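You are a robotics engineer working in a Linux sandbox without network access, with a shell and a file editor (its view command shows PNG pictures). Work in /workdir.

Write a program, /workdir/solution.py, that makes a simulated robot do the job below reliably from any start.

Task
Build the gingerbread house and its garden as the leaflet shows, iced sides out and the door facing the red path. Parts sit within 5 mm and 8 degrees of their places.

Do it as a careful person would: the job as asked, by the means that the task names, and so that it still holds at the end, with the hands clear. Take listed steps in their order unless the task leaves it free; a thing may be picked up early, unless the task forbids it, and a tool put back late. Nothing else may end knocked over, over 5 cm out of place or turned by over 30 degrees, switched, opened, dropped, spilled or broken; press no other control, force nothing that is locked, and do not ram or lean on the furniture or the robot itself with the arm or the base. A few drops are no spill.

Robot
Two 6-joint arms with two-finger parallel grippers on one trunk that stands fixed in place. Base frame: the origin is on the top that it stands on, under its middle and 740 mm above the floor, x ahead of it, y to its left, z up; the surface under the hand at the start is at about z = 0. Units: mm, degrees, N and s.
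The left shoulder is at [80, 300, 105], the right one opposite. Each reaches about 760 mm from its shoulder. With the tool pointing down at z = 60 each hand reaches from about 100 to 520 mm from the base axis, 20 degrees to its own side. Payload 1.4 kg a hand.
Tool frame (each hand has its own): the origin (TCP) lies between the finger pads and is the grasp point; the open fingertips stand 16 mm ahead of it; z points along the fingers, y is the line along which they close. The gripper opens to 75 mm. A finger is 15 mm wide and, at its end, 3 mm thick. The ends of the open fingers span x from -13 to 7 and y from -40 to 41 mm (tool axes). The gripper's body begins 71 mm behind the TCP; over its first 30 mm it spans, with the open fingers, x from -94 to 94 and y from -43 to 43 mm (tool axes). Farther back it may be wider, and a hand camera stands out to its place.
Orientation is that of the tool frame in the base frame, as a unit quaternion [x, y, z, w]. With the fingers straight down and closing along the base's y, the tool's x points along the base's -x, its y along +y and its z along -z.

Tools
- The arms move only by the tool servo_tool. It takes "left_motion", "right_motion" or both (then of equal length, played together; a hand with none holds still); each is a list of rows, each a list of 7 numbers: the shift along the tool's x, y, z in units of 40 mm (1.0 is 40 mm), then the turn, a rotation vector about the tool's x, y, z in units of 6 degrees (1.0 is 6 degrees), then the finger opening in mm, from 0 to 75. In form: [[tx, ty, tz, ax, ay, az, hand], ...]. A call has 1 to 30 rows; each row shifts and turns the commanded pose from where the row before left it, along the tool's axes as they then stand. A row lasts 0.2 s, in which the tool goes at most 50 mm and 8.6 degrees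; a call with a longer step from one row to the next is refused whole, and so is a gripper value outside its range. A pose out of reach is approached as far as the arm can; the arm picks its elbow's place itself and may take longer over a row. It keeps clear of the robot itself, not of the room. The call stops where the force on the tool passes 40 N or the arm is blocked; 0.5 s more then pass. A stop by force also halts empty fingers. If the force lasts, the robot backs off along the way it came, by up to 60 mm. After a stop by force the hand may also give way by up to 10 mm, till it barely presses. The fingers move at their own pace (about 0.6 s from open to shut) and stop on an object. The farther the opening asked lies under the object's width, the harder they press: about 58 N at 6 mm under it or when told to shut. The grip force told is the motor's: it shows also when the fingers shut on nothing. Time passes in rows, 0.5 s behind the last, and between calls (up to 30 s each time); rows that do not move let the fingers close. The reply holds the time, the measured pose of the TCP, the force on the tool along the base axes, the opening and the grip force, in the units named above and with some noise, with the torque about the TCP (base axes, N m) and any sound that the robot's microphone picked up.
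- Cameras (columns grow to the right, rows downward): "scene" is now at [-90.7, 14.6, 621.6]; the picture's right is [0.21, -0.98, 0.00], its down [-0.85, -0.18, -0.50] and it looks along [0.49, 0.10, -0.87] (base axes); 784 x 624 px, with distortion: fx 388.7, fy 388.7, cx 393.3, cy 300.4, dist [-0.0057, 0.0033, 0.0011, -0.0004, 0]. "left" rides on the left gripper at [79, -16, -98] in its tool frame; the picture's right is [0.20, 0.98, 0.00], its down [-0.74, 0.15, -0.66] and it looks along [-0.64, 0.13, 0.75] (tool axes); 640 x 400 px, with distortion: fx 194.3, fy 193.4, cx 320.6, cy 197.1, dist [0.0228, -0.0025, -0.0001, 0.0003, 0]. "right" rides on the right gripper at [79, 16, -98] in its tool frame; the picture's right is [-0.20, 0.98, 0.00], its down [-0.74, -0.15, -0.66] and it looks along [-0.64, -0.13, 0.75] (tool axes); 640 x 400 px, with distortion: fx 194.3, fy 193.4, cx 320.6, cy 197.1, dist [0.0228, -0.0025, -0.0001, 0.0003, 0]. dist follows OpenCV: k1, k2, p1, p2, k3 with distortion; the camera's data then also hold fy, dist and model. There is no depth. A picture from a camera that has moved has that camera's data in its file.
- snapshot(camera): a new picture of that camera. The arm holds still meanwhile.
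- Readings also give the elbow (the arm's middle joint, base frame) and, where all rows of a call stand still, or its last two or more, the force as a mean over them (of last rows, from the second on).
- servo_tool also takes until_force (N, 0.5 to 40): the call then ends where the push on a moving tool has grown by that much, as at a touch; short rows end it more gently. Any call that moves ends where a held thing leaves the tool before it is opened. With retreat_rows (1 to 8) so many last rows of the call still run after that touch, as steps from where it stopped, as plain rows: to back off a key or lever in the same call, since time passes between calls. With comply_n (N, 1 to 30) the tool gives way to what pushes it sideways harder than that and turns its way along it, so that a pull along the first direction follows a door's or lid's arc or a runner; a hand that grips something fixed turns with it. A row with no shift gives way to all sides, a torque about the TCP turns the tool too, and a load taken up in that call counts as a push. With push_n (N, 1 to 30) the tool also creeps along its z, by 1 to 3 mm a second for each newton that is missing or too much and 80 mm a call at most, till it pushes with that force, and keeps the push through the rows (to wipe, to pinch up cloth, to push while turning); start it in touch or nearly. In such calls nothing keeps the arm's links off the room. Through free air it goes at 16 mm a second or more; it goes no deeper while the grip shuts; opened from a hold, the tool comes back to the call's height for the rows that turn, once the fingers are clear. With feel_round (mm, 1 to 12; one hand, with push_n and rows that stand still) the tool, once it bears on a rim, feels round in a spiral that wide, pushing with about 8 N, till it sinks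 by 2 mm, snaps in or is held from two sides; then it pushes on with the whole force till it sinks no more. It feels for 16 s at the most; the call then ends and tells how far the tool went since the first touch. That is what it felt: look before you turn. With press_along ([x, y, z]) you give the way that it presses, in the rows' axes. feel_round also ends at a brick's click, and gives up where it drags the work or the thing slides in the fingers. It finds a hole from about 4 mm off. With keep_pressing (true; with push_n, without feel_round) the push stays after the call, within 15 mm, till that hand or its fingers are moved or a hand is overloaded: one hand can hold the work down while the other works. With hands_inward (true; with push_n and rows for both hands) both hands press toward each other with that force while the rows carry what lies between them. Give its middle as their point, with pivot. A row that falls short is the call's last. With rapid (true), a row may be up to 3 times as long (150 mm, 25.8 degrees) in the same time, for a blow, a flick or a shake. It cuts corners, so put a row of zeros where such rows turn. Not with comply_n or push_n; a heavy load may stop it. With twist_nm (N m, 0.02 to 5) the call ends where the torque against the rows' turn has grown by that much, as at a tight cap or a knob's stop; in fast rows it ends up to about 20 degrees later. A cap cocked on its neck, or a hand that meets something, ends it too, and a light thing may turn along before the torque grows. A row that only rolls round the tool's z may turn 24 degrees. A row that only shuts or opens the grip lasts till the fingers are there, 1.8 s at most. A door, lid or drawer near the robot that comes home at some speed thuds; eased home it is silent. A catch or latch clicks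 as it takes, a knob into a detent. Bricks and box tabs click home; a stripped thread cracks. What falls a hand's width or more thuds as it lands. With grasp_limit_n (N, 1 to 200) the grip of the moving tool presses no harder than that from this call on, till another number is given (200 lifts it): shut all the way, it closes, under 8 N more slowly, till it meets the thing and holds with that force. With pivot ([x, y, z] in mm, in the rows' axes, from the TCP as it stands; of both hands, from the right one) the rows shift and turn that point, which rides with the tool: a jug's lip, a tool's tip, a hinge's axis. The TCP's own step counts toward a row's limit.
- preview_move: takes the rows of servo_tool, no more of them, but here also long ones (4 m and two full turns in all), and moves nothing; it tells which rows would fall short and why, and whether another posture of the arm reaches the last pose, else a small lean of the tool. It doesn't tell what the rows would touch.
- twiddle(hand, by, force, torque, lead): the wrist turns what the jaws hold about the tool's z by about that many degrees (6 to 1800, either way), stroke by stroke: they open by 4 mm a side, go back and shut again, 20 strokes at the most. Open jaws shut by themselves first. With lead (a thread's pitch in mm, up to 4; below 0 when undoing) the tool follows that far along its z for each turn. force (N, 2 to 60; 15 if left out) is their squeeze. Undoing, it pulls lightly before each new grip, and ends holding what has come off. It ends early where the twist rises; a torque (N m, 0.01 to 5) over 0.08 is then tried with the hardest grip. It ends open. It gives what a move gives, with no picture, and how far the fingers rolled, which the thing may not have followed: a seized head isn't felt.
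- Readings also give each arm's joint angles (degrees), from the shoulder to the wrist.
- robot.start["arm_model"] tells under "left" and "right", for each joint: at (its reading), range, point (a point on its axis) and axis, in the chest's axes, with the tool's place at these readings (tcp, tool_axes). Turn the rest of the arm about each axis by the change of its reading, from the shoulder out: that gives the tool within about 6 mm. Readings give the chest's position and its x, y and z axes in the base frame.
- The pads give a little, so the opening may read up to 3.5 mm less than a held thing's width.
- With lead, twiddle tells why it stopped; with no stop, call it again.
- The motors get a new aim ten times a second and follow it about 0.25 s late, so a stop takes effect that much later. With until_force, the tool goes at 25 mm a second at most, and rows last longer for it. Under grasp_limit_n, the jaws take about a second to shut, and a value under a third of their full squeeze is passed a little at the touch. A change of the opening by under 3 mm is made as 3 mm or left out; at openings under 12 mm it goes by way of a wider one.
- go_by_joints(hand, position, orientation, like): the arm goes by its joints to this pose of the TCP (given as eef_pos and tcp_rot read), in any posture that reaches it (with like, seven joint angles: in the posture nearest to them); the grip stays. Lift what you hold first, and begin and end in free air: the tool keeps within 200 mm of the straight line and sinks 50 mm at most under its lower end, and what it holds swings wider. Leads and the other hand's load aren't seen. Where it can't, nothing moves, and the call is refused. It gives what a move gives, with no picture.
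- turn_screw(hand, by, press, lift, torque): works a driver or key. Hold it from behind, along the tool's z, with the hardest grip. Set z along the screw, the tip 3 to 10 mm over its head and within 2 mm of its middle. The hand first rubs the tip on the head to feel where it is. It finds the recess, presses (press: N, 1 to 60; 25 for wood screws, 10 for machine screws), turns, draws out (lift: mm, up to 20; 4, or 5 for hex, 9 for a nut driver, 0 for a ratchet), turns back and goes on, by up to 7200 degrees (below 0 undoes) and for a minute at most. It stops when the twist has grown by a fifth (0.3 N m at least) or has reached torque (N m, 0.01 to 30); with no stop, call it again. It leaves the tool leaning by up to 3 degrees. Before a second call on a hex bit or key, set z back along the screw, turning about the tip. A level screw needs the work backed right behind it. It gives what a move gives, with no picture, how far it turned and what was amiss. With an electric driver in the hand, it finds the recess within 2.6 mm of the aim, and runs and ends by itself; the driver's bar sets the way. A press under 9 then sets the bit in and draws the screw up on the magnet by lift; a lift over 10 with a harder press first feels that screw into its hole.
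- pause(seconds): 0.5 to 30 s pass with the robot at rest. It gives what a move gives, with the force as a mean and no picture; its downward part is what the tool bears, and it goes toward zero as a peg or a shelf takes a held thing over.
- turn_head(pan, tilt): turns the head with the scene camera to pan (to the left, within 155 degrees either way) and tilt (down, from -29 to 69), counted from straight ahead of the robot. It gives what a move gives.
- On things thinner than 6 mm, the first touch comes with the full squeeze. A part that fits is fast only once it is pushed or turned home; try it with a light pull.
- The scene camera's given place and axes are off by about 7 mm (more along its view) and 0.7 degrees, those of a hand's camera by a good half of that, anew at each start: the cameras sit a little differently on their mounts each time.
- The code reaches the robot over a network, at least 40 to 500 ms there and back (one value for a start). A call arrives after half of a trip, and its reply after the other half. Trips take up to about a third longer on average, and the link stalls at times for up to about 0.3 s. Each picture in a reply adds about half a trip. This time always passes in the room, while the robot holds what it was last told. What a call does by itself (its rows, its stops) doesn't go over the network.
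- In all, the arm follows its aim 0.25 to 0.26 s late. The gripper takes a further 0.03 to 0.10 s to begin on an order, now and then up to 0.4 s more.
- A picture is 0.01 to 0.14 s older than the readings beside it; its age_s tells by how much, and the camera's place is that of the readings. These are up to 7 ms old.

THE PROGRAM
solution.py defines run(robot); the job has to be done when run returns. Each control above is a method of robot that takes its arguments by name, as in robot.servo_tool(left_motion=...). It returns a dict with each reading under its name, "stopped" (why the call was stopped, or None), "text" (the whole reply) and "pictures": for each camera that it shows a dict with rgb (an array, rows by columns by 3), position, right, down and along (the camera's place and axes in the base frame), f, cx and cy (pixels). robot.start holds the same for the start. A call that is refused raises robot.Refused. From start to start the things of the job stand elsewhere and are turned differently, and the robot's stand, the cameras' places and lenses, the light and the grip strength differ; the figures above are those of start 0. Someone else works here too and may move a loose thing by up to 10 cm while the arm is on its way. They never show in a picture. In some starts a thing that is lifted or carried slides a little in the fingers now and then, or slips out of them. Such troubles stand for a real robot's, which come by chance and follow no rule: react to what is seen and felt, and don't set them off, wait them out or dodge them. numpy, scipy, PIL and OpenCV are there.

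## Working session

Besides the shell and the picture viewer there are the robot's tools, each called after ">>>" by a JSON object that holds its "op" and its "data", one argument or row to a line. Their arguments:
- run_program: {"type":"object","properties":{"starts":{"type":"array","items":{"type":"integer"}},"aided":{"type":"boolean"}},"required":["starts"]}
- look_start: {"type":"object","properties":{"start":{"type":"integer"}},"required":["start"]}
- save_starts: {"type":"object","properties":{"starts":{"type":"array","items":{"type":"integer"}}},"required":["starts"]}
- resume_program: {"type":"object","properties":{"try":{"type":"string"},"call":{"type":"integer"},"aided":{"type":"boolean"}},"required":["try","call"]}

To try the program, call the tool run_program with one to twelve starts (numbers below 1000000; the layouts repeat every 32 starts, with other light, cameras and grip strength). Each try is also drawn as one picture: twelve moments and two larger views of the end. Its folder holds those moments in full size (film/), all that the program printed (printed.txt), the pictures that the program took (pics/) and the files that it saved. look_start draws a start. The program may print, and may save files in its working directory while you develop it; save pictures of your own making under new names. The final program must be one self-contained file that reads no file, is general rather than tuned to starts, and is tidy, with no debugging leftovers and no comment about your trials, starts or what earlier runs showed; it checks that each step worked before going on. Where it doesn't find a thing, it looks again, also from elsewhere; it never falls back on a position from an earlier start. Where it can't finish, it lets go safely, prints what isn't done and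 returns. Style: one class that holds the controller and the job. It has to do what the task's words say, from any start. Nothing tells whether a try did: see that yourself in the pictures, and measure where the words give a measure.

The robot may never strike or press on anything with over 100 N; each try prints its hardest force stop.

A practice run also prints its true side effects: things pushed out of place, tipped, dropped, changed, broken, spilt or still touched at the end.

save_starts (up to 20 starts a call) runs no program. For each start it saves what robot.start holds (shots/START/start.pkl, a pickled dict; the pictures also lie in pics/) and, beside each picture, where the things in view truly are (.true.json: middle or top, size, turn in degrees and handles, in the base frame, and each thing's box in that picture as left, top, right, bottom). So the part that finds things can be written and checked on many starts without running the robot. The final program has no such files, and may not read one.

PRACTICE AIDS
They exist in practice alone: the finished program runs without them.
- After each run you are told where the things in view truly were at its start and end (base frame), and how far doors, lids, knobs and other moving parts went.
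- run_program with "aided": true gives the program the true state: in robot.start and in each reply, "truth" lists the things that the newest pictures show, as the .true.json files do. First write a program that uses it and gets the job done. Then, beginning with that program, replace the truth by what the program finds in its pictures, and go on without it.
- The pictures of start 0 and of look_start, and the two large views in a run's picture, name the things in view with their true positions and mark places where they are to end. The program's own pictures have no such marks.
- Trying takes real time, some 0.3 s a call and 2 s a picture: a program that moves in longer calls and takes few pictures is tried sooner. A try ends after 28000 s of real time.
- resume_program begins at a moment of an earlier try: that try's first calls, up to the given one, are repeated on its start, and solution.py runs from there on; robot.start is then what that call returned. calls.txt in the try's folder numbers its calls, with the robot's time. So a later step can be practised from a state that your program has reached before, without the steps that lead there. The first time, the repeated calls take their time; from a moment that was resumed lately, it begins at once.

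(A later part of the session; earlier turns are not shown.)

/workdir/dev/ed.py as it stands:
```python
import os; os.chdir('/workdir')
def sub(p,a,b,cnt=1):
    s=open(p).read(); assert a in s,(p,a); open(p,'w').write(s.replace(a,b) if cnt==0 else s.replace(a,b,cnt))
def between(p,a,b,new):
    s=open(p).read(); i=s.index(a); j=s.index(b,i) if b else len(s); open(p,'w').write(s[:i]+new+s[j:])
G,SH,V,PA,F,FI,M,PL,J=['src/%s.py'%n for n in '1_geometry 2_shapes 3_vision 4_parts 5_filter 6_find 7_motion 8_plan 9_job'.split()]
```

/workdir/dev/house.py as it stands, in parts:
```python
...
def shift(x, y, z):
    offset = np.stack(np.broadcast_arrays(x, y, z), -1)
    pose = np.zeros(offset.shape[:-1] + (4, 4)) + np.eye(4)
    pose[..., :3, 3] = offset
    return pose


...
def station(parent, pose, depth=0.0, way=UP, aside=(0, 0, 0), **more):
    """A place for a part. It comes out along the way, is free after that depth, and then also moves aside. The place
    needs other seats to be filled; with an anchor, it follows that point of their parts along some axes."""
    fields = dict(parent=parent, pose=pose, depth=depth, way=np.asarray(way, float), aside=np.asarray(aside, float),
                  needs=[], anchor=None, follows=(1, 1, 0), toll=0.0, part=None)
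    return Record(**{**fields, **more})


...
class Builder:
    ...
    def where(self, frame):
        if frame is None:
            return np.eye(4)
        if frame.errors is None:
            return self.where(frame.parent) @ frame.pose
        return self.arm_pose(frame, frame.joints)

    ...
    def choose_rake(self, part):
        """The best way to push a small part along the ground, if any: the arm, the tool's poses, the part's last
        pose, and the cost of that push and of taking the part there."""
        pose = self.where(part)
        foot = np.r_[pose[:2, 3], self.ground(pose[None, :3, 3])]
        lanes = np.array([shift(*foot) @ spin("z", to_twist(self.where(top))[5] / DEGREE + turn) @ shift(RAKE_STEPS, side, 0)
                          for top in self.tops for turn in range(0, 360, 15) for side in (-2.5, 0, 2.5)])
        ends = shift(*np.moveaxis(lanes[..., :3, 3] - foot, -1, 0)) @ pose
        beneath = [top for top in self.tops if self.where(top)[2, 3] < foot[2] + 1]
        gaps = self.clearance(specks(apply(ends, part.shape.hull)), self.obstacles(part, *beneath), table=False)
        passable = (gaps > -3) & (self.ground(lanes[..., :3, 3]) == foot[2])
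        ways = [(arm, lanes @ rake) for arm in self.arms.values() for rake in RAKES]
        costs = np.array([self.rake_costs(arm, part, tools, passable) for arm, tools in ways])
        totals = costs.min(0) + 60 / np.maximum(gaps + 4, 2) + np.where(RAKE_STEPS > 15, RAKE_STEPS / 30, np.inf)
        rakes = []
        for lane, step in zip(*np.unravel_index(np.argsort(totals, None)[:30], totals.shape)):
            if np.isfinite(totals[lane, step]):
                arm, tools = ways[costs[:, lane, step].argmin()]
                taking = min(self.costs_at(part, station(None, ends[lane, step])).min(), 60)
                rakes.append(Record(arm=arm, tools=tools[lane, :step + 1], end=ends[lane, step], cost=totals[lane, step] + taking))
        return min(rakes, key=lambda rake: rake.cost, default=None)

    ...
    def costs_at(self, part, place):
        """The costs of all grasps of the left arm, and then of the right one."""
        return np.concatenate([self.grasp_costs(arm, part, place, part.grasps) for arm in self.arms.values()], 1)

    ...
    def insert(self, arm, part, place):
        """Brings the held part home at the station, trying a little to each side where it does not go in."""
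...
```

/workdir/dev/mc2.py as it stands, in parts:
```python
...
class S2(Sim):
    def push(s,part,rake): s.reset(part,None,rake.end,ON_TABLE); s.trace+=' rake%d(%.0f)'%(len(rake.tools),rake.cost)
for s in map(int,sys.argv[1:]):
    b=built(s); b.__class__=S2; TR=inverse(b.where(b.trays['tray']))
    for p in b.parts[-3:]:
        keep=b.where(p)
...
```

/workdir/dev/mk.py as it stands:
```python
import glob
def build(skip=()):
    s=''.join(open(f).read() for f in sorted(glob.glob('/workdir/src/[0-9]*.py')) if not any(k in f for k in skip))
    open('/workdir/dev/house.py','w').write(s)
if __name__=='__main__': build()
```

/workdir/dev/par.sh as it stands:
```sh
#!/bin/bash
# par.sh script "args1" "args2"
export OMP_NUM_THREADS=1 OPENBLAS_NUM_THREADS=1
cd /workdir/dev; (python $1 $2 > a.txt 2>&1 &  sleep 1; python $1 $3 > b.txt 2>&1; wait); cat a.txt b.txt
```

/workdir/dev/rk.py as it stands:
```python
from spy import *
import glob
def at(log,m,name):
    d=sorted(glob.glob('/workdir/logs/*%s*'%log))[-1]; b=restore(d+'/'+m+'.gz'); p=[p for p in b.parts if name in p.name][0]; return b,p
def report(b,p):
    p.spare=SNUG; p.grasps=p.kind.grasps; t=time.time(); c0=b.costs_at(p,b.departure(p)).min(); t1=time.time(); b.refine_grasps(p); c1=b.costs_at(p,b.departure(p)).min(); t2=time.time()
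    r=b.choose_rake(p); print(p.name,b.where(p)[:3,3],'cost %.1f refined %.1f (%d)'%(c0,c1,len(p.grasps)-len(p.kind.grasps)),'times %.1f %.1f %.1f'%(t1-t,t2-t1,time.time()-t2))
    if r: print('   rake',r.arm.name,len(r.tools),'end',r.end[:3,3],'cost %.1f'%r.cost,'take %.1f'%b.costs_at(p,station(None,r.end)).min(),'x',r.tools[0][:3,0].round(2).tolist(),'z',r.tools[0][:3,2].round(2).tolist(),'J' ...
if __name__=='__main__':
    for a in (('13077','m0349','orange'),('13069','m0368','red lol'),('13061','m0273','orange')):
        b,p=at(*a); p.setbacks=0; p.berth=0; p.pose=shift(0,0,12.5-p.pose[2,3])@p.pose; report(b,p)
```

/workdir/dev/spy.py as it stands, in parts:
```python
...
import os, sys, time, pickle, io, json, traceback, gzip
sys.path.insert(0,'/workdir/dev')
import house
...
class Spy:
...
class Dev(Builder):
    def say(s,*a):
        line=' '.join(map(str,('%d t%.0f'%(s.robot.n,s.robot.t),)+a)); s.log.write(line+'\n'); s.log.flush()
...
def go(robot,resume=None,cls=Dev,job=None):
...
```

```bash
cd /workdir; cut -c1-200 logs/31203709_14002/log.txt | grep -v "see .* jaws" | head -150
```

```text
350 t698 MOVE orange lollipop [322.6   9.6  11.4]
   352 play travel reaches left 13 at [342.3   0.2  93. ] lag [2.7 0.5 7.9] F [0.6 0.6 1.4] w 20.5 f0 
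   353 found orange lollipop left [324.2   6.9   7.4]
   355 play travel reaches left 17 at [361.   39.7  84.4] lag [-1.6 -2.3  3.1] F [-3.1  1.7 -1.3] w 20.5 f0 
   356 see left orange lollipop True ['n99 q0.88 e46 b-0,-1,-0', 'n99 q0.87 e46 b-0,-1,-0'] d [0.8 1.8 1.9 2.8 4.5 8.7] sd [1.7 0.4 0.3 0.4 0.7 3.8]
   358 play travel reaches left 14 at [359.9  10.   87.2] lag [ 1.  -0.8 -1.8] F [ 3.1 -1.2 -0.8] w 20.5 f0 
   359 see left orange lollipop True ['n75 q0.83 e31 b-0,-0,0', 'n75 q0.85 e34 b0,-0,0'] d [ 0.1 -0.7 -0.6  0.3 -0.6  0.3] sd [0.8 0.7 0.6 0.4 0.5 3.7]
   361 play settle travel left 24 at [369.5   5.8  56.6] lag [1.7 1.  2.3] F [-1.   0.6 -0.7] w 11.7 f0 
   362 see left board True ['n199 q0.76 e71 b-0,-0', 'n199 q0.76 e71 b-0,-0'] d [-0.8 -0.5 -0.4  0.1  0.2 -0.3] sd [0.1 0.2 0.2 0.1 0.1 0.1]
   362 see left tray False ['n17 q0.01 e-7 b-0,-0', 'n17 q0.01 e-7 b-0,-0'] d [-0. -0.  0. -0.  0. -0.] sd [1.6 1.4 1.  0.2 0.2 0.5]
   362 see left tray True ['n35 q0.90 e17 b0,-0', 'n34 q0.90 e17 b0,0'] d [-0.2 -0.4  0.5 -0.1  0.1  0.1] sd [0.5 0.4 0.5 0.1 0.2 0.1]
   362 see left orange lollipop True ['n100 q0.88 e47 b-0,-2,-0', 'n100 q0.89 e48 b-0,-1,-0'] d [ 0.2 -0.4  0.  -0.4 -0.3 -0.5] sd [0.6 0.1 0.2 0.2 0.5 3.3]
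   363 play settle glide left 9 at [368.4   5.   54.5] lag [ 0.  -0.1 -0. ] F [-5.5  4.8 -2.9] w 11.7 f0 
   364 play settle glide left 16 at [367.9   4.3  24.1] lag [ 0.1 -0.4  1.6] F [-2.4  2.3 -0.8] w 11.7 f0 
   365 play settle glide left 16 at [337.8   4.5  21.7] lag [-0.2 -0.9 -0.7] F [-0.6  0.5 -0.5] w 11.7 f0 
   366 play settle glide left 9 at [342.7   3.9  22.8] lag [-1.  -0.5  1.1] F [-2.   1.  -0.2] w 11.7 f0 
   367 play settle glide left 17 at [343.4   3.1  52. ] lag [-0.3 -1.3 -1.7] F [ 1.8 -1.4  0.1] w 11.7 f0 
368 t748 MOVE orange lollipop [294.5   9.    9.5]
   370 play travel reaches left 8 at [328.9  16.5  77. ] lag [ 0.7 -0.6 -3.4] F [ 2.5  0.3 -0.7] w 11.7 f0 
   371 found orange lollipop left [299.    5.4   8.3]
   373 play travel reaches left 12 at [256.8   8.2 110.2] lag [-1.  -0.8 -0.8] F [ 3.3 -3.4  0.8] w 11.7 f0 
   374 see left orange lollipop True ['n80 q0.92 e41 b-0,-0,0', 'n81 q0.90 e41 b-0,0,0'] d [-0.1 -0.3  0.2 -0.4 -1.3 -0.1] sd [1.1 1.8 0.4 1.  0.7 5. ]
   376 play travel reaches left 15 at [300.8   3.6  85.1] lag [-1.   1.1  0.6] F [-0.4  4.2 -1.4] w 11.7 f0 
   377 see left orange lollipop True ['n89 q0.88 e42 b-0,-1,0', 'n89 q0.88 e43 b-0,-1,-0'] d [ 0.4 -0.1  0.8  0.   0.  -0.6] sd [1.3 0.2 1.3 0.3 0.5 4.7]
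   379 play settle travel left 17 at [341.3   6.8  56.2] lag [-0.7 -0.2  1.8] F [-2.5  2.  -0.6] w 11.7 f0 
   380 see left board True ['n216 q0.69 e63 b-0,-0', 'n217 q0.69 e63 b-0,-0'] d [-0.1  0.  -0.1  0.1  0.  -0.2] sd [0.1 0.2 0.3 0.1 0.1 0.1]
   380 see left tray False ['n21 q0.03 e-8 b-0,-0', 'n20 q0.03 e-7 b-0,-0'] d [ 0.  0. -0. -0. -0.  0.] sd [1.5 1.4 0.8 0.2 0.2 0.5]
   380 see left tray True ['n34 q0.91 e17 b-0,-0', 'n34 q0.91 e17 b-0,0'] d [ 0.1 -0.2  0.5 -0.1  0.  -0. ] sd [0.7 0.4 0.5 0.1 0.1 0.1]
   380 see left orange lollipop True ['n101 q0.84 e43 b-0,-2,-0', 'n101 q0.83 e43 b-0,-1,-0'] d [ 0.2  0.3  0.1 -0.4 -0.2 -0.1] sd [0.6 0.2 0.2 0.2 0.5 4.2]
   381 play settle glide left 9 at [342.    7.2  54.7] lag [-0.2 -0.1  0.1] F [ 2.  -1.1 -0.2] w 11.7 f0 
   382 play settle glide left 17 at [342.5   7.6  23.5] lag [0.4 0.2 1. ] F [-1.5  0.9 -1.5] w 11.7 f0 
   383 play settle glide left 16 at [313.7   7.7  20.6] lag [ 1.5 -0.2 -1.9] F [-0.2  0.8 -1.5] w 11.7 f0 
   384 play settle glide left 16 at [282.5   8.4  21.9] lag [ 0.3  0.  -0.5] F [-1.2  0.2 -0.9] w 11.7 f0 
   385 play settle glide left 16 at [253.2   9.2  22.2] lag [ 0.9  0.4 -0.3] F [-0.9  1.1 -1.4] w 11.7 f0 
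   386 play settle glide left 9 at [259.4   9.6  22.8] lag [0.3 0.5 0.6] F [-0.4  0.1 -0.3] w 11.7 f0 
   387 play settle glide left 17 at [259.9   9.7  53.6] lag [ 0.7  0.6 -0.5] F [-4.   2.6 -1.9] w 11.7 f0 
388 t802 MOVE orange lollipop [208.5   6.9   9.2]
   390 play travel reaches left 17 at [230.1   4.3  92.9] lag [ 0.3 -1.8  6. ] F [ 0.4 -0.7  2.8] w 11.7 f0 
   391 found orange lollipop left [216.5   5.3   9.1]
   393 play travel reaches left 14 at [280.   -7.9  83.9] lag [-0.7  0.1  0.6] F [-1.8  0.5  0. ] w 11.7 f0 
   394 see left orange lollipop True ['n98 q0.89 e47 b0,-1,0', 'n96 q0.88 e46 b0,-1,0'] d [-0.7  2.1 -2.4 -4.9 -2.7 -0.4] sd [1.2 0.9 0.3 0.9 0.9 2.8]
   396 play travel reaches left 14 at [234.7  22.3  86.9] lag [ 1.1 -2.7 -0.9] F [ 1.2 -1.9 -0.3] w 11.7 f0 
   397 see left orange lollipop True ['n93 q0.87 e43 b0,-1,0', 'n93 q0.88 e45 b0,-1,0'] d [-0.2  0.2  1.1 -0.2 -0.1  0.2] sd [1.1 0.2 0.9 0.2 0.5 2.7]
397 t818 plan orange lollipop left cost 35.8 spare 16 17.4s
   400 play settle travel left 33 at [237.9  18.3  51.2] lag [-0.4  1.1 -1. ] F [-1.   0.5 -0.6] w 40.6 f0 
   401 see left orange lollipop True ['n79 q0.85 e35 b-1,-1,-0', 'n79 q0.86 e36 b-1,-1,-0'] d [ 0.1  0.  -1.  -0.2 -0.5 -0.4] sd [0.2 0.7 0.4 0.3 0.3 2.7]
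   402 play settle glide left 13 at [238.6  17.2  21.2] lag [1.3 0.2 0.2] F [ 0.3  0.5 -0.3] w 40.6 f0 
   403 see left orange lollipop True ['n63 q0.83 e26 b-1,-1,-0', 'n63 q0.85 e28 b-1,-1,-0'] d [-0.1  0.  -1.  -0.2 -0.3 -0.2] sd [0.2 0.7 0.4 0.3 0.2 2.6]
   404 play settle glide left 9 at [237.8  17.4  20.9] lag [ 0.4  0.4 -0.1] F [-0.5  0.9 -0.8] w 40.6 f0 
   405 play grip pick left 1 at [237.7  18.2  20.8] lag [ 0.2  1.2 -0.1] F [ 0.4  0.9 -0.4] w 22.6 f11 
   406 play settle glide left 14 at [236.5  17.6  40.1] lag [-0.8  0.4 -0.8] F [ 1.1 -1.7  1. ] w 22.6 f10 
   407 see left orange lollipop True ['n77 q0.80 e28 b-1,-1,1,1', 'n75 q0.80 e29 b-1,-0,0,1'] d [ 1.2  0.5 -0.3  0.7  0.1 -6.8] sd [0.2 0.6 0.4 4.3 0.5 3.9]
   410 play settle travel left 35 at [303.1 380.4  55.1] lag [-1.  -1.2 -1.7] F [-0.3 -0.5 -1. ] w 22.6 f11 
   411 see left orange lollipop True ['n77 q0.78 e28 b0,-1,0,-0', 'n75 q0.78 e28 b0,-1,1,-0'] d [-0.1 -0.3 -0.1 -1.2 -0.5 -1.7] sd [0.3 0.5 0.4 3.3 1.2 3.5]
   412 play settle glide left 11 at [304.4 381.5  41.8] lag [ 0.6 -1.1 -0.2] F [-1.2 -0.3  0.2] w 22.6 f11 
   413 see left orange lollipop True ['n78 q0.81 e31 b1,-1,0,-0', 'n76 q0.81 e31 b0,-1,1,-0'] d [ 0.  -0.2 -0.1 -0.9 -0.3 -0.5] sd [0.2 0.5 0.4 2.7 1.1 3.3]
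   414 play settle glide left 9 at [303.3 381.8  42.5] lag [-0.3 -1.1  0.4] F [-1.8 -0.6 -0.6] w 22.6 f10 
   415 see left orange lollipop True ['n78 q0.80 e30 b1,-1,0,-0', 'n75 q0.79 e29 b1,-1,0,-0'] d [ 0.  -0.2 -0.1  0.  -0.  -0.2] sd [0.2 0.5 0.4 2.4 1.  3. ]
   416 play settle glide left 9 at [304.4 382.7  41.5] lag [ 1.  -0.1 -0.6] F [-0.1 -0.2 -0.8] w 22.6 f11 
   417 see left orange lollipop True ['n78 q0.80 e30 b1,-1,0,-0', 'n76 q0.80 e30 b0,-1,1,-0'] d [ 0.1 -0.2 -0.1  0.2  0.  -0. ] sd [0.2 0.5 0.4 2.3 1.  2.9]
   418 play settle glide left 9 at [303.5 383.1  42.5] lag [0.2 0.2 0.3] F [-1.  -0.4 -0.6] w 22.6 f11 
   419 play settle glide left 12 at [305.1 381.5  37.8] lag [ 1.9 -1.3  1.5] F [ 0.2  0.1 -0.4] w 22.6 f10 
   420 see left orange lollipop True ['n76 q0.67 e20 b1,-1,0,0', 'n73 q0.71 e22 b-1,-0,1,0'] d [ 0.  -0.1 -0.1 -0.5 -0.2 -0.2] sd [0.2 0.5 0.4 2.2 1.  2.8]
   420 height [0.1] of 0 [-0.1 -0.9 -0.5 -0.3  0.2 -0.1]
   420 release orange lollipop table err [-0.1 -0.9 -0.5 -0.3  0.2 -0.1]
   421 play grip release left 1 at [305.1 381.4  37.8] lag [ 1.9 -1.4  1.5] F [-0.4  0.3  1.6] w 28.6 f0 
   422 play grip release left 1 at [304.9 381.3  38.1] lag [ 1.7 -1.5  1.8] F [0.1 0.2 0.3] w 39.5 f0 
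   423 play settle glide left 13 at [303.4 382.9  67.9] lag [ 0.2  0.  -0.5] F [-1.  -1.1 -1.5] w 39.5 f0 
423 t889 PUT orange lollipop > table [-0.1 -0.9 -0.5 -0.3  0.2 -0.1]
424 t889 MOVE orange lollipop [324.7 364.7  24.9]
   426 play travel reaches left 10 at [358.5 369.1  95.8] lag [1.9 0.5 4.3] F [1.1 1.1 1.9] w 39.5 f0 
   427 found orange lollipop left [326.1 365.1  22.9]
   429 play travel reaches left 18 at [321.  423.1  84.4] lag [-0.6 -1.6  0.2] F [-1.2 -1.5 -1.7] w 39.5 f0 
   430 see left orange lollipop True ['n95 q0.91 e48 b-0,-1,-0', 'n96 q0.91 e49 b0,-1,0'] d [-0.8  1.4  1.8 -3.2 -4.7  0. ] sd [1.6 0.5 0.3 0.5 1.2 3.6]
   432 play travel reaches left 26 at [332.9 356.3  97.6] lag [0.8 3.8 1.1] F [1.3 0.6 0. ] w 39.5 f0 
   433 see left orange lollipop True ['n79 q0.86 e35 b0,-2,-0', 'n80 q0.85 e35 b0,-1,-0'] d [-1.   1.3 -1.7  0.9  1.2  0.6] sd [0.7 0.2 0.9 0.2 0.5 3.3]
433 t906 plan orange lollipop left cost 8.6 spare 16 0.5s
   436 play settle travel left 45 at [309.5 382.2  69.5] lag [0.2 0.  1. ] F [-1.3 -1.  -0.5] w 39.5 f0 
   437 see left orange lollipop True ['n92 q0.89 e44 b-0,-2,-0', 'n89 q0.89 e43 b0,-1,0'] d [-0.4 -0.4  0.2 -0.   0.1  1.2] sd [0.8 0.2 0.2 0.2 0.5 3.1]
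   438 play settle glide left 13 at [310.  382.6  35.5] lag [ 1.  -0.1  0.5] F [0.8 0.7 0.5] w 39.5 f0 
   439 see left orange lollipop True ['n98 q0.89 e46 b-0,-3,-1', 'n97 q0.91 e48 b1,-2,-0'] d [-0.4 -0.7 -1.  -0.1  0.   0.8] sd [0.8 0.2 0.1 0.2 0.5 3. ]
   440 play settle glide left 9 at [309.7 382.7  35.8] lag [0.5 0.1 0.6] F [-1.2 -0.5 -0.3] w 39.5 f0 
   441 play grip pick left 1 at [309.3 381.7  35.9] lag [ 0.  -0.9  0.8] F [-1.4 -0.4  0. ] w 21.3 f12 
   442 play settle glide left 13 at [308.5 383.1  54.6] lag [-1.1  0.2 -0.5] F [-0.3 -1.9 -1. ] w 21.3 f11 
   443 see left orange lollipop True ['n87 q0.81 e35 b1,-1,1,-0', 'n90 q0.81 e36 b1,-1,1,0'] d [-0.3  0.  -0.6  0.4 -1.8 -0.8] sd [0.8 0.1 0.1 0.5 3.9 4.9]
   446 play settle travel left 40 at [419.2 270.1  96.8] lag [-0.3 -0.7 -0.4] F [0.6 0.1 0.6] w 21.3 f11 
   447 see left board True ['n163 q0.82 e68 b0,0', 'n163 q0.82 e68 b0,0'] d [0.5 0.8 0.6 0.  0.1 0.2] sd [0.2 0.3 0.2 0.1 0.1 0.1]
   447 see left orange lollipop True ['n92 q0.78 e34 b1,-1,1,-0', 'n90 q0.78 e33 b1,-0,1,0'] d [-0.1  0.2 -0.   0.   0.  -0.7] sd [0.4 0.6 0.1 3.  2.2 4.6]
   448 play settle glide left 11 at [421.9 272.   83.4] lag [1.1 0.2 0.7] F [0.1 1.1 0.9] w 21.3 f12 
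   450 play travel reaches right 29 at [331.8 111.9 191.5] lag [ 3.3 -3.9  1.4] F [-3.8 -6.4 -3.8] w 26.3 f0 
   451 see left board True ['n150 q0.80 e60 b0,0', 'n150 q0.82 e62 b0,0'] d [0.6 0.8 0.3 0.  0.1 0.2] sd [0.2 0.3 0.2 0.1 0.1 0.1]
   451 see left orange lollipop True ['n92 q0.70 e27 b1,-1,1,-0', 'n92 q0.72 e29 b1,-0,1,-0'] d [-0.   0.  -0.1  0.4  0.3 -0.5] sd [0.3 0.5 0.1 2.8 2.1 4.5]
   452 see right board True ['n181 q0.87 e82 b-0,0', 'n198 q0.79 e76 b0,-0'] d [ 1.2  2.7  2.9  0.6 -0.1 -0.2] sd [0.2 0.3 0.4 0.1 0.2 0.2]
   452 see right orange lollipop True ['n48 q0.76 e16 b-0,-1,0,0', 'n47 q0.76 e17 b-0,-0,0,0'] d [-1.2  1.2  0.2 -0.1 -0.1 -0.2] sd [0.2 0.5 0.3 0.7 0.5 4.4]
   453 play settle glide left 9 at [421.6 270.8  82.6] lag [ 0.1 -0.4  0.1] F [-3.5 -2.2 -1. ] w 21.3 f11 
   454 see left board True ['n143 q0.83 e61 b0,0', 'n142 q0.83 e61 b0,0'] d [-0.1  0.1 -0.1  0.1  0.1  0.1] sd [0.2 0.2 0.2 0.1 0.1 0.1]
   454 see left orange lollipop True ['n94 q0.72 e29 b1,-1,1,0', 'n89 q0.73 e29 b1,-0,1,0'] d [ 0.  -0.  -0.1 -0.   0.   0. ] sd [0.3 0.4 0.1 0.7 0.5 4.2]
   455 see right board True ['n231 q0.82 e97 b-0,-0', 'n232 q0.83 e99 b0,-0'] d [ 0.1 -0.2 -0.2  0.1  0.1 -0.2] sd [0.2 0.2 0.3 0.1 0.1 0.1]
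   455 see right orange lollipop True ['n47 q0.77 e16 b-0,-0,0,-0', 'n47 q0.76 e17 b-0,-0,0,-0'] d [-0.1  0.4  0.6 -0.1 -0.2  0. ] sd [0.2 0.4 0.3 0.5 0.3 4.1]
   456 play settle glide left 9 at [422.3 270.7  82.7] lag [0.4 0.4 0.1] F [-3.6 -0.9 -0.9] w 21.3 f11 
   457 see left board True ['n141 q0.79 e55 b0,0', 'n140 q0.79 e55 b0,0'] d [0.2 0.2 0.  0.  0.  0. ] sd [0.2 0.2 0.1 0.1 0.1 0.1]
   457 see left orange lollipop True ['n93 q0.72 e29 b1,-1,1,-0', 'n89 q0.71 e27 b1,-0,1,0'] d [ 0.  -0.1 -0.   0.   0.   0.1] sd [0.2 0.4 0.1 0.5 0.3 4.1]
   458 see right board True ['n233 q0.82 e98 b0,-0', 'n232 q0.82 e99 b0,-0'] d [ 0.1 -0.1 -0.1  0.   0.1 -0.1] sd [0.2 0.2 0.3 0.1 0.1 0.1]
   458 see right orange lollipop True ['n48 q0.74 e16 b-0,-1,0,-1', 'n46 q0.74 e16 b0,-1,0,-0'] d [-0.2  0.4  0.3  0.1  0.1  0. ] sd [0.2 0.4 0.3 0.4 0.3 4. ]
   459 play settle glide left 9 at [421.6 270.1  81.6] lag [-0.5 -0.  -1. ] F [ 0.1 -1.5 -1.1] w 21.3 f11 
   459 height [15.] of 11 [ 0.8  0.3 15.  -0.1  0.   0. ]
   460 play press_home insert left 5 at [420.8 270.4  73.4] lag [-0.1  0.3  2. ] F [-2.9 -0.5 -1.1] w 21.3 f11 
   461 play settle glide left 10 at [420.8 269.7  70.4] lag [-0.1 -0.3 -0.6] F [-0.6  0.  -0.8] w 21.3 f10 
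   462 see left board True ['n144 q0.78 e54 b0,0', 'n115 q0.78 e43 b0,-0'] d [-0.1  0.3  0.1  0.1  0.   0.1] sd [0.2 0.3 0.2 0.1 0.1 0.1]
   462 see left orange lollipop True ['n85 q0.71 e26 b1,-1,1,0', 'n86 q0.73 e28 b1,-1,1,0'] d [ 0.1 -0.2 -0.2 -0.   0.1 -0.2] sd [0.4 0.6 0.1 1.5 1.2 4.1]
   463 see right board True ['n232 q0.83 e99 b0,0', 'n233 q0.82 e99 b0,-0'] d [-0.  -0.1 -0.1  0.   0.  -0. ] sd [0.2 0.2 0.2 0.1 0.1 0.1]
   463 see right orange lollipop True ['n34 q0.66 e8 b-1,-0,0,0', 'n37 q0.69 e10 b-0,-0,0,0'] d [-0.2  0.8  0.5 -0.3 -0.3 -0.2] sd [0.3 0.4 0.3 0.9 0.7 4.1]
   463 height [3.1] of 11 [-0.2  1.7  3.1 -0.5  0.4 -0.4]
   464 play settle glide left 11 at [420.6 268.5  66.7] lag [-0.4 -0.9  0.9] F [-2.5 -0.6 -1.2] w 21.3 f12 
   465 see left board True ['n143 q0.75 e50 b0,0', 'n114 q0.80 e45 b0,-0'] d [-0.   0.1  0.2 -0.   0.   0. ] sd [0.2 0.3 0.2 0.1 0.1 0.1]
   465 see left orange lollipop True ['n80 q0.67 e21 b1,-1,1,-0', 'n76 q0.69 e21 b1,-1,1,0'] d [ 0.1 -0.1 -0.  -0.   0.1 -0. ] sd [0.3 0.4 0.1 0.9 0.7 4. ]
   466 see right board True ['n233 q0.83 e101 b-0,-0', 'n232 q0.83 e100 b-0,-0'] d [-0. -0. -0. -0.  0. -0.] sd [0.2 0.2 0.2 0.1 0.1 0.1]
   466 see right orange lollipop True ['n31 q0.78 e11 b-1,-0,0,-0', 'n32 q0.82 e13 b-1,-1,0,-0'] d [ 0.1  0.3  0.3  0.8  0.6 -0.2] sd [0.2 0.4 0.3 0.7 0.5 3.9]
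   466 height [-0.8] of 11 [-0.3  1.1 -0.8  0.6  0.8 -0.4]
   466 height [-0.8] of 11 [-0.3  1.1 -0.8  0.6  0.8 -0.4]
   467 play dismiss insert right 29 at [ 235.5 -545.   240.3] lag [ 3.6 -1.7 -0.3] F [ 3.4 -3.4  3.8] w 26.3 f0 
   467 release orange lollipop orange lollipop err [-0.4 -0.6 -0.1  0.6  0.7 -0.4]
   468 play grip release left 1 at [421.1 268.6  66.8] lag [-0.1 -0.8  1.1] F [-0.4  0.6  0.4] w 29.1 f0 
   469 play grip release left 1 at [421.3 268.9  67. ] lag [ 0.2 -0.5  1.2] F [-0.7  0.5 -0.8] w 40.3 f0 
   470 play settle glide left 14 at [422.  269.7 103.8] lag [0.9 0.1 0.9] F [-1.   0.2 -0.1] w 40.3 f0 
   471 see left board True ['n125 q0.84 e54 b0,0', 'n126 q0.84 e55 b-0,0'] d [ 0.4  0.6  0.5  0.  -0.   0.2] sd [0.2 0.3 0.2 0.1 0.1 0.1]
   471 see left orange lollipop True ['n89 q0.74 e30 b-1,-1,-1', 'n88 q0.75 e30 b-1,-0,-1'] d [ 0.9 -0.7 -0.7  0.7  1.2  0.3] sd [1.2 1.5 0.5 2.  1.5 3.1]
471 t987 PUT orange lollipop > orange lollipop [ 0.9 -0.7 -0.6  0.8  1.1  0.3]
471 t987 END real 328 cpu 61
```

```bash
cd /workdir/dev; cat > e6.py <<'E'
from ed import *
between(PL,'''        rakes = []
''','''        return min(rakes''','''        rakes = {}
        for lane, step in zip(*np.unravel_index(np.argsort(totals, None)[:np.isfinite(totals).sum()], totals.shape)):
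            end, (arm, tools) = ends[lane, step], ways[costs[:, lane, step].argmin()]
            spot = tuple(end[:2, 3] // 12)
            if spot not in rakes and len(rakes) < 60:
                taking = min(self.costs_at(part, station(None, end)).min(), 60)
                rakes[spot] = Record(arm=arm, tools=tools[lane, :step + 1], cost=totals[lane, step] + taking)
''')
sub(PL,"min(rakes, key","min(rakes.values(), key")
sub(PL,'''if any: the arm, the tool's poses, the part's last
        pose, and the cost of that push and of taking the part there."""''','''if any: the arm, the tool's poses, and the cost
        of that push and of taking the part where it ends."""''')
sub('dev/rk.py',"    if r: print","    if r: r.end=shift(*(r.tools[-1]-r.tools[0])[:3,3])@b.where(p); print")
sub('dev/mc2.py',"rake.end,","shift(*(rake.tools[-1]-rake.tools[0])[:3,3])@s.where(part),")
sub('dev/spy.py',"    most=10\n","    def push(s,part,rake):\n        s.say('RAKE',part.name,rake.arm.name,len(rake.tools),'cost %.0f'%rake.cost); return super().push(part,rake)\n    most=10\n")
E
python e6.py; python mk.py; export OMP_NUM_THREADS=1; cat > /tmp/r3.py <<'E'
import sys; sys.path.insert(0,'/workdir/dev')
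from rk import *
for n in ('0362','0380','0401'):
    b,p=at('14002','s'+n,'orange'); report(b,p)
E
python /tmp/r3.py
```

```text
orange lollipop [345.4   8.   12.1] cost inf refined inf (15) times 0.1 1.5 6.1
   rake left 16 end [495.4   5.6  12.1] cost 40.9 take 12.3 x [-0.91, 0.01, -0.42] z [0.42, -0.01, -0.91] J [[-52.0, 21.0, 104.0, 39.0, -19.0, -48.0], [-38.0, 44.0, 68.0, 48.0, -15.0, -34.0]]
orange lollipop [319.2   7.7  12.1] cost inf refined 32.5 (17) times 0.1 1.7 5.6
   rake left 18 end [489.2   6.1  12.1] cost 27.8 take 10.4 x [-0.91, 0.01, -0.42] z [0.42, -0.0, -0.91] J [[-56.0, 18.0, 107.0, 40.0, -20.0, -52.0], [-39.0, 43.0, 70.0, 47.0, -15.0, -35.0]]
orange lollipop [235.4  10.7  12.4] cost 12.3 refined 8.7 (30) times 0.2 3.0 4.0
   rake left 3 end [215.4  11.   12.4] cost 36.7 take 14.2 x [-1.0, 0.02, 0.0] z [-0.0, 0.0, -1.0] J [[-50.0, 27.0, 95.0, 58.0, 0.0, -49.0], [-53.0, 24.0, 98.0, 57.0, 0.0, -52.0]]
```

```bash
cd /workdir/dev; time Q=1 ./par.sh t7.py "0 2 7 10" "1 4 12 14"
```

```text
0 roof:L25~T wall:l20~back ga orangel:r31~T redloll:l25 uppertr:r26~right u  [] 47s
2 wall:l18~front g backgab:l24~front g redloll:r37~T  [] 32s
7 roof:l25~T wall:l20~back ga orangel:r32~T redloll:l33~T uppertr:r26~right u  [] 49s
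10 roof:l24~T wall:l18~front g backgab:l25~front g orangel:r32~T redloll:r43~T uppertr:l32~right u uppertr:r29~T  [] 60s
1 roof:l24~T wall:l19~back ga orangel:R49~T redloll:r28~T uppertr:r27~right u  [] 48s
4 wall:l19~front g backgab:l24~front g orangel:r39  [] 29s
12 roof:l24~T wall:l20~back ga orangel:r35~T redloll:R27 yellowg:r47~T yellowg:l40~T uppertr:r26~right u  [] 88s
14 roof:r23~T wall:l19~front g backgab:l23~front g redloll:r32~T  [] 42s
real	3m28.972s
user	6m10.684s
sys	0m3.498s
```

```bash
cd /workdir; cat > solution.py <<'E'
import sys; sys.path.insert(0,'/workdir/dev')
from spy import *
def run(robot):
    Spy.limit=1800; Dev.most=14; go(robot)
E
cd dev; python mk.py; rm -rf ../src_037; cp -r ../src ../src_037; df -h /workdir | tail -1; du -sh ../logs ../runs
```

```text
/dev/vda        252G   15G   68G  18% /
7.5G	../logs
4.9G	../runs
```

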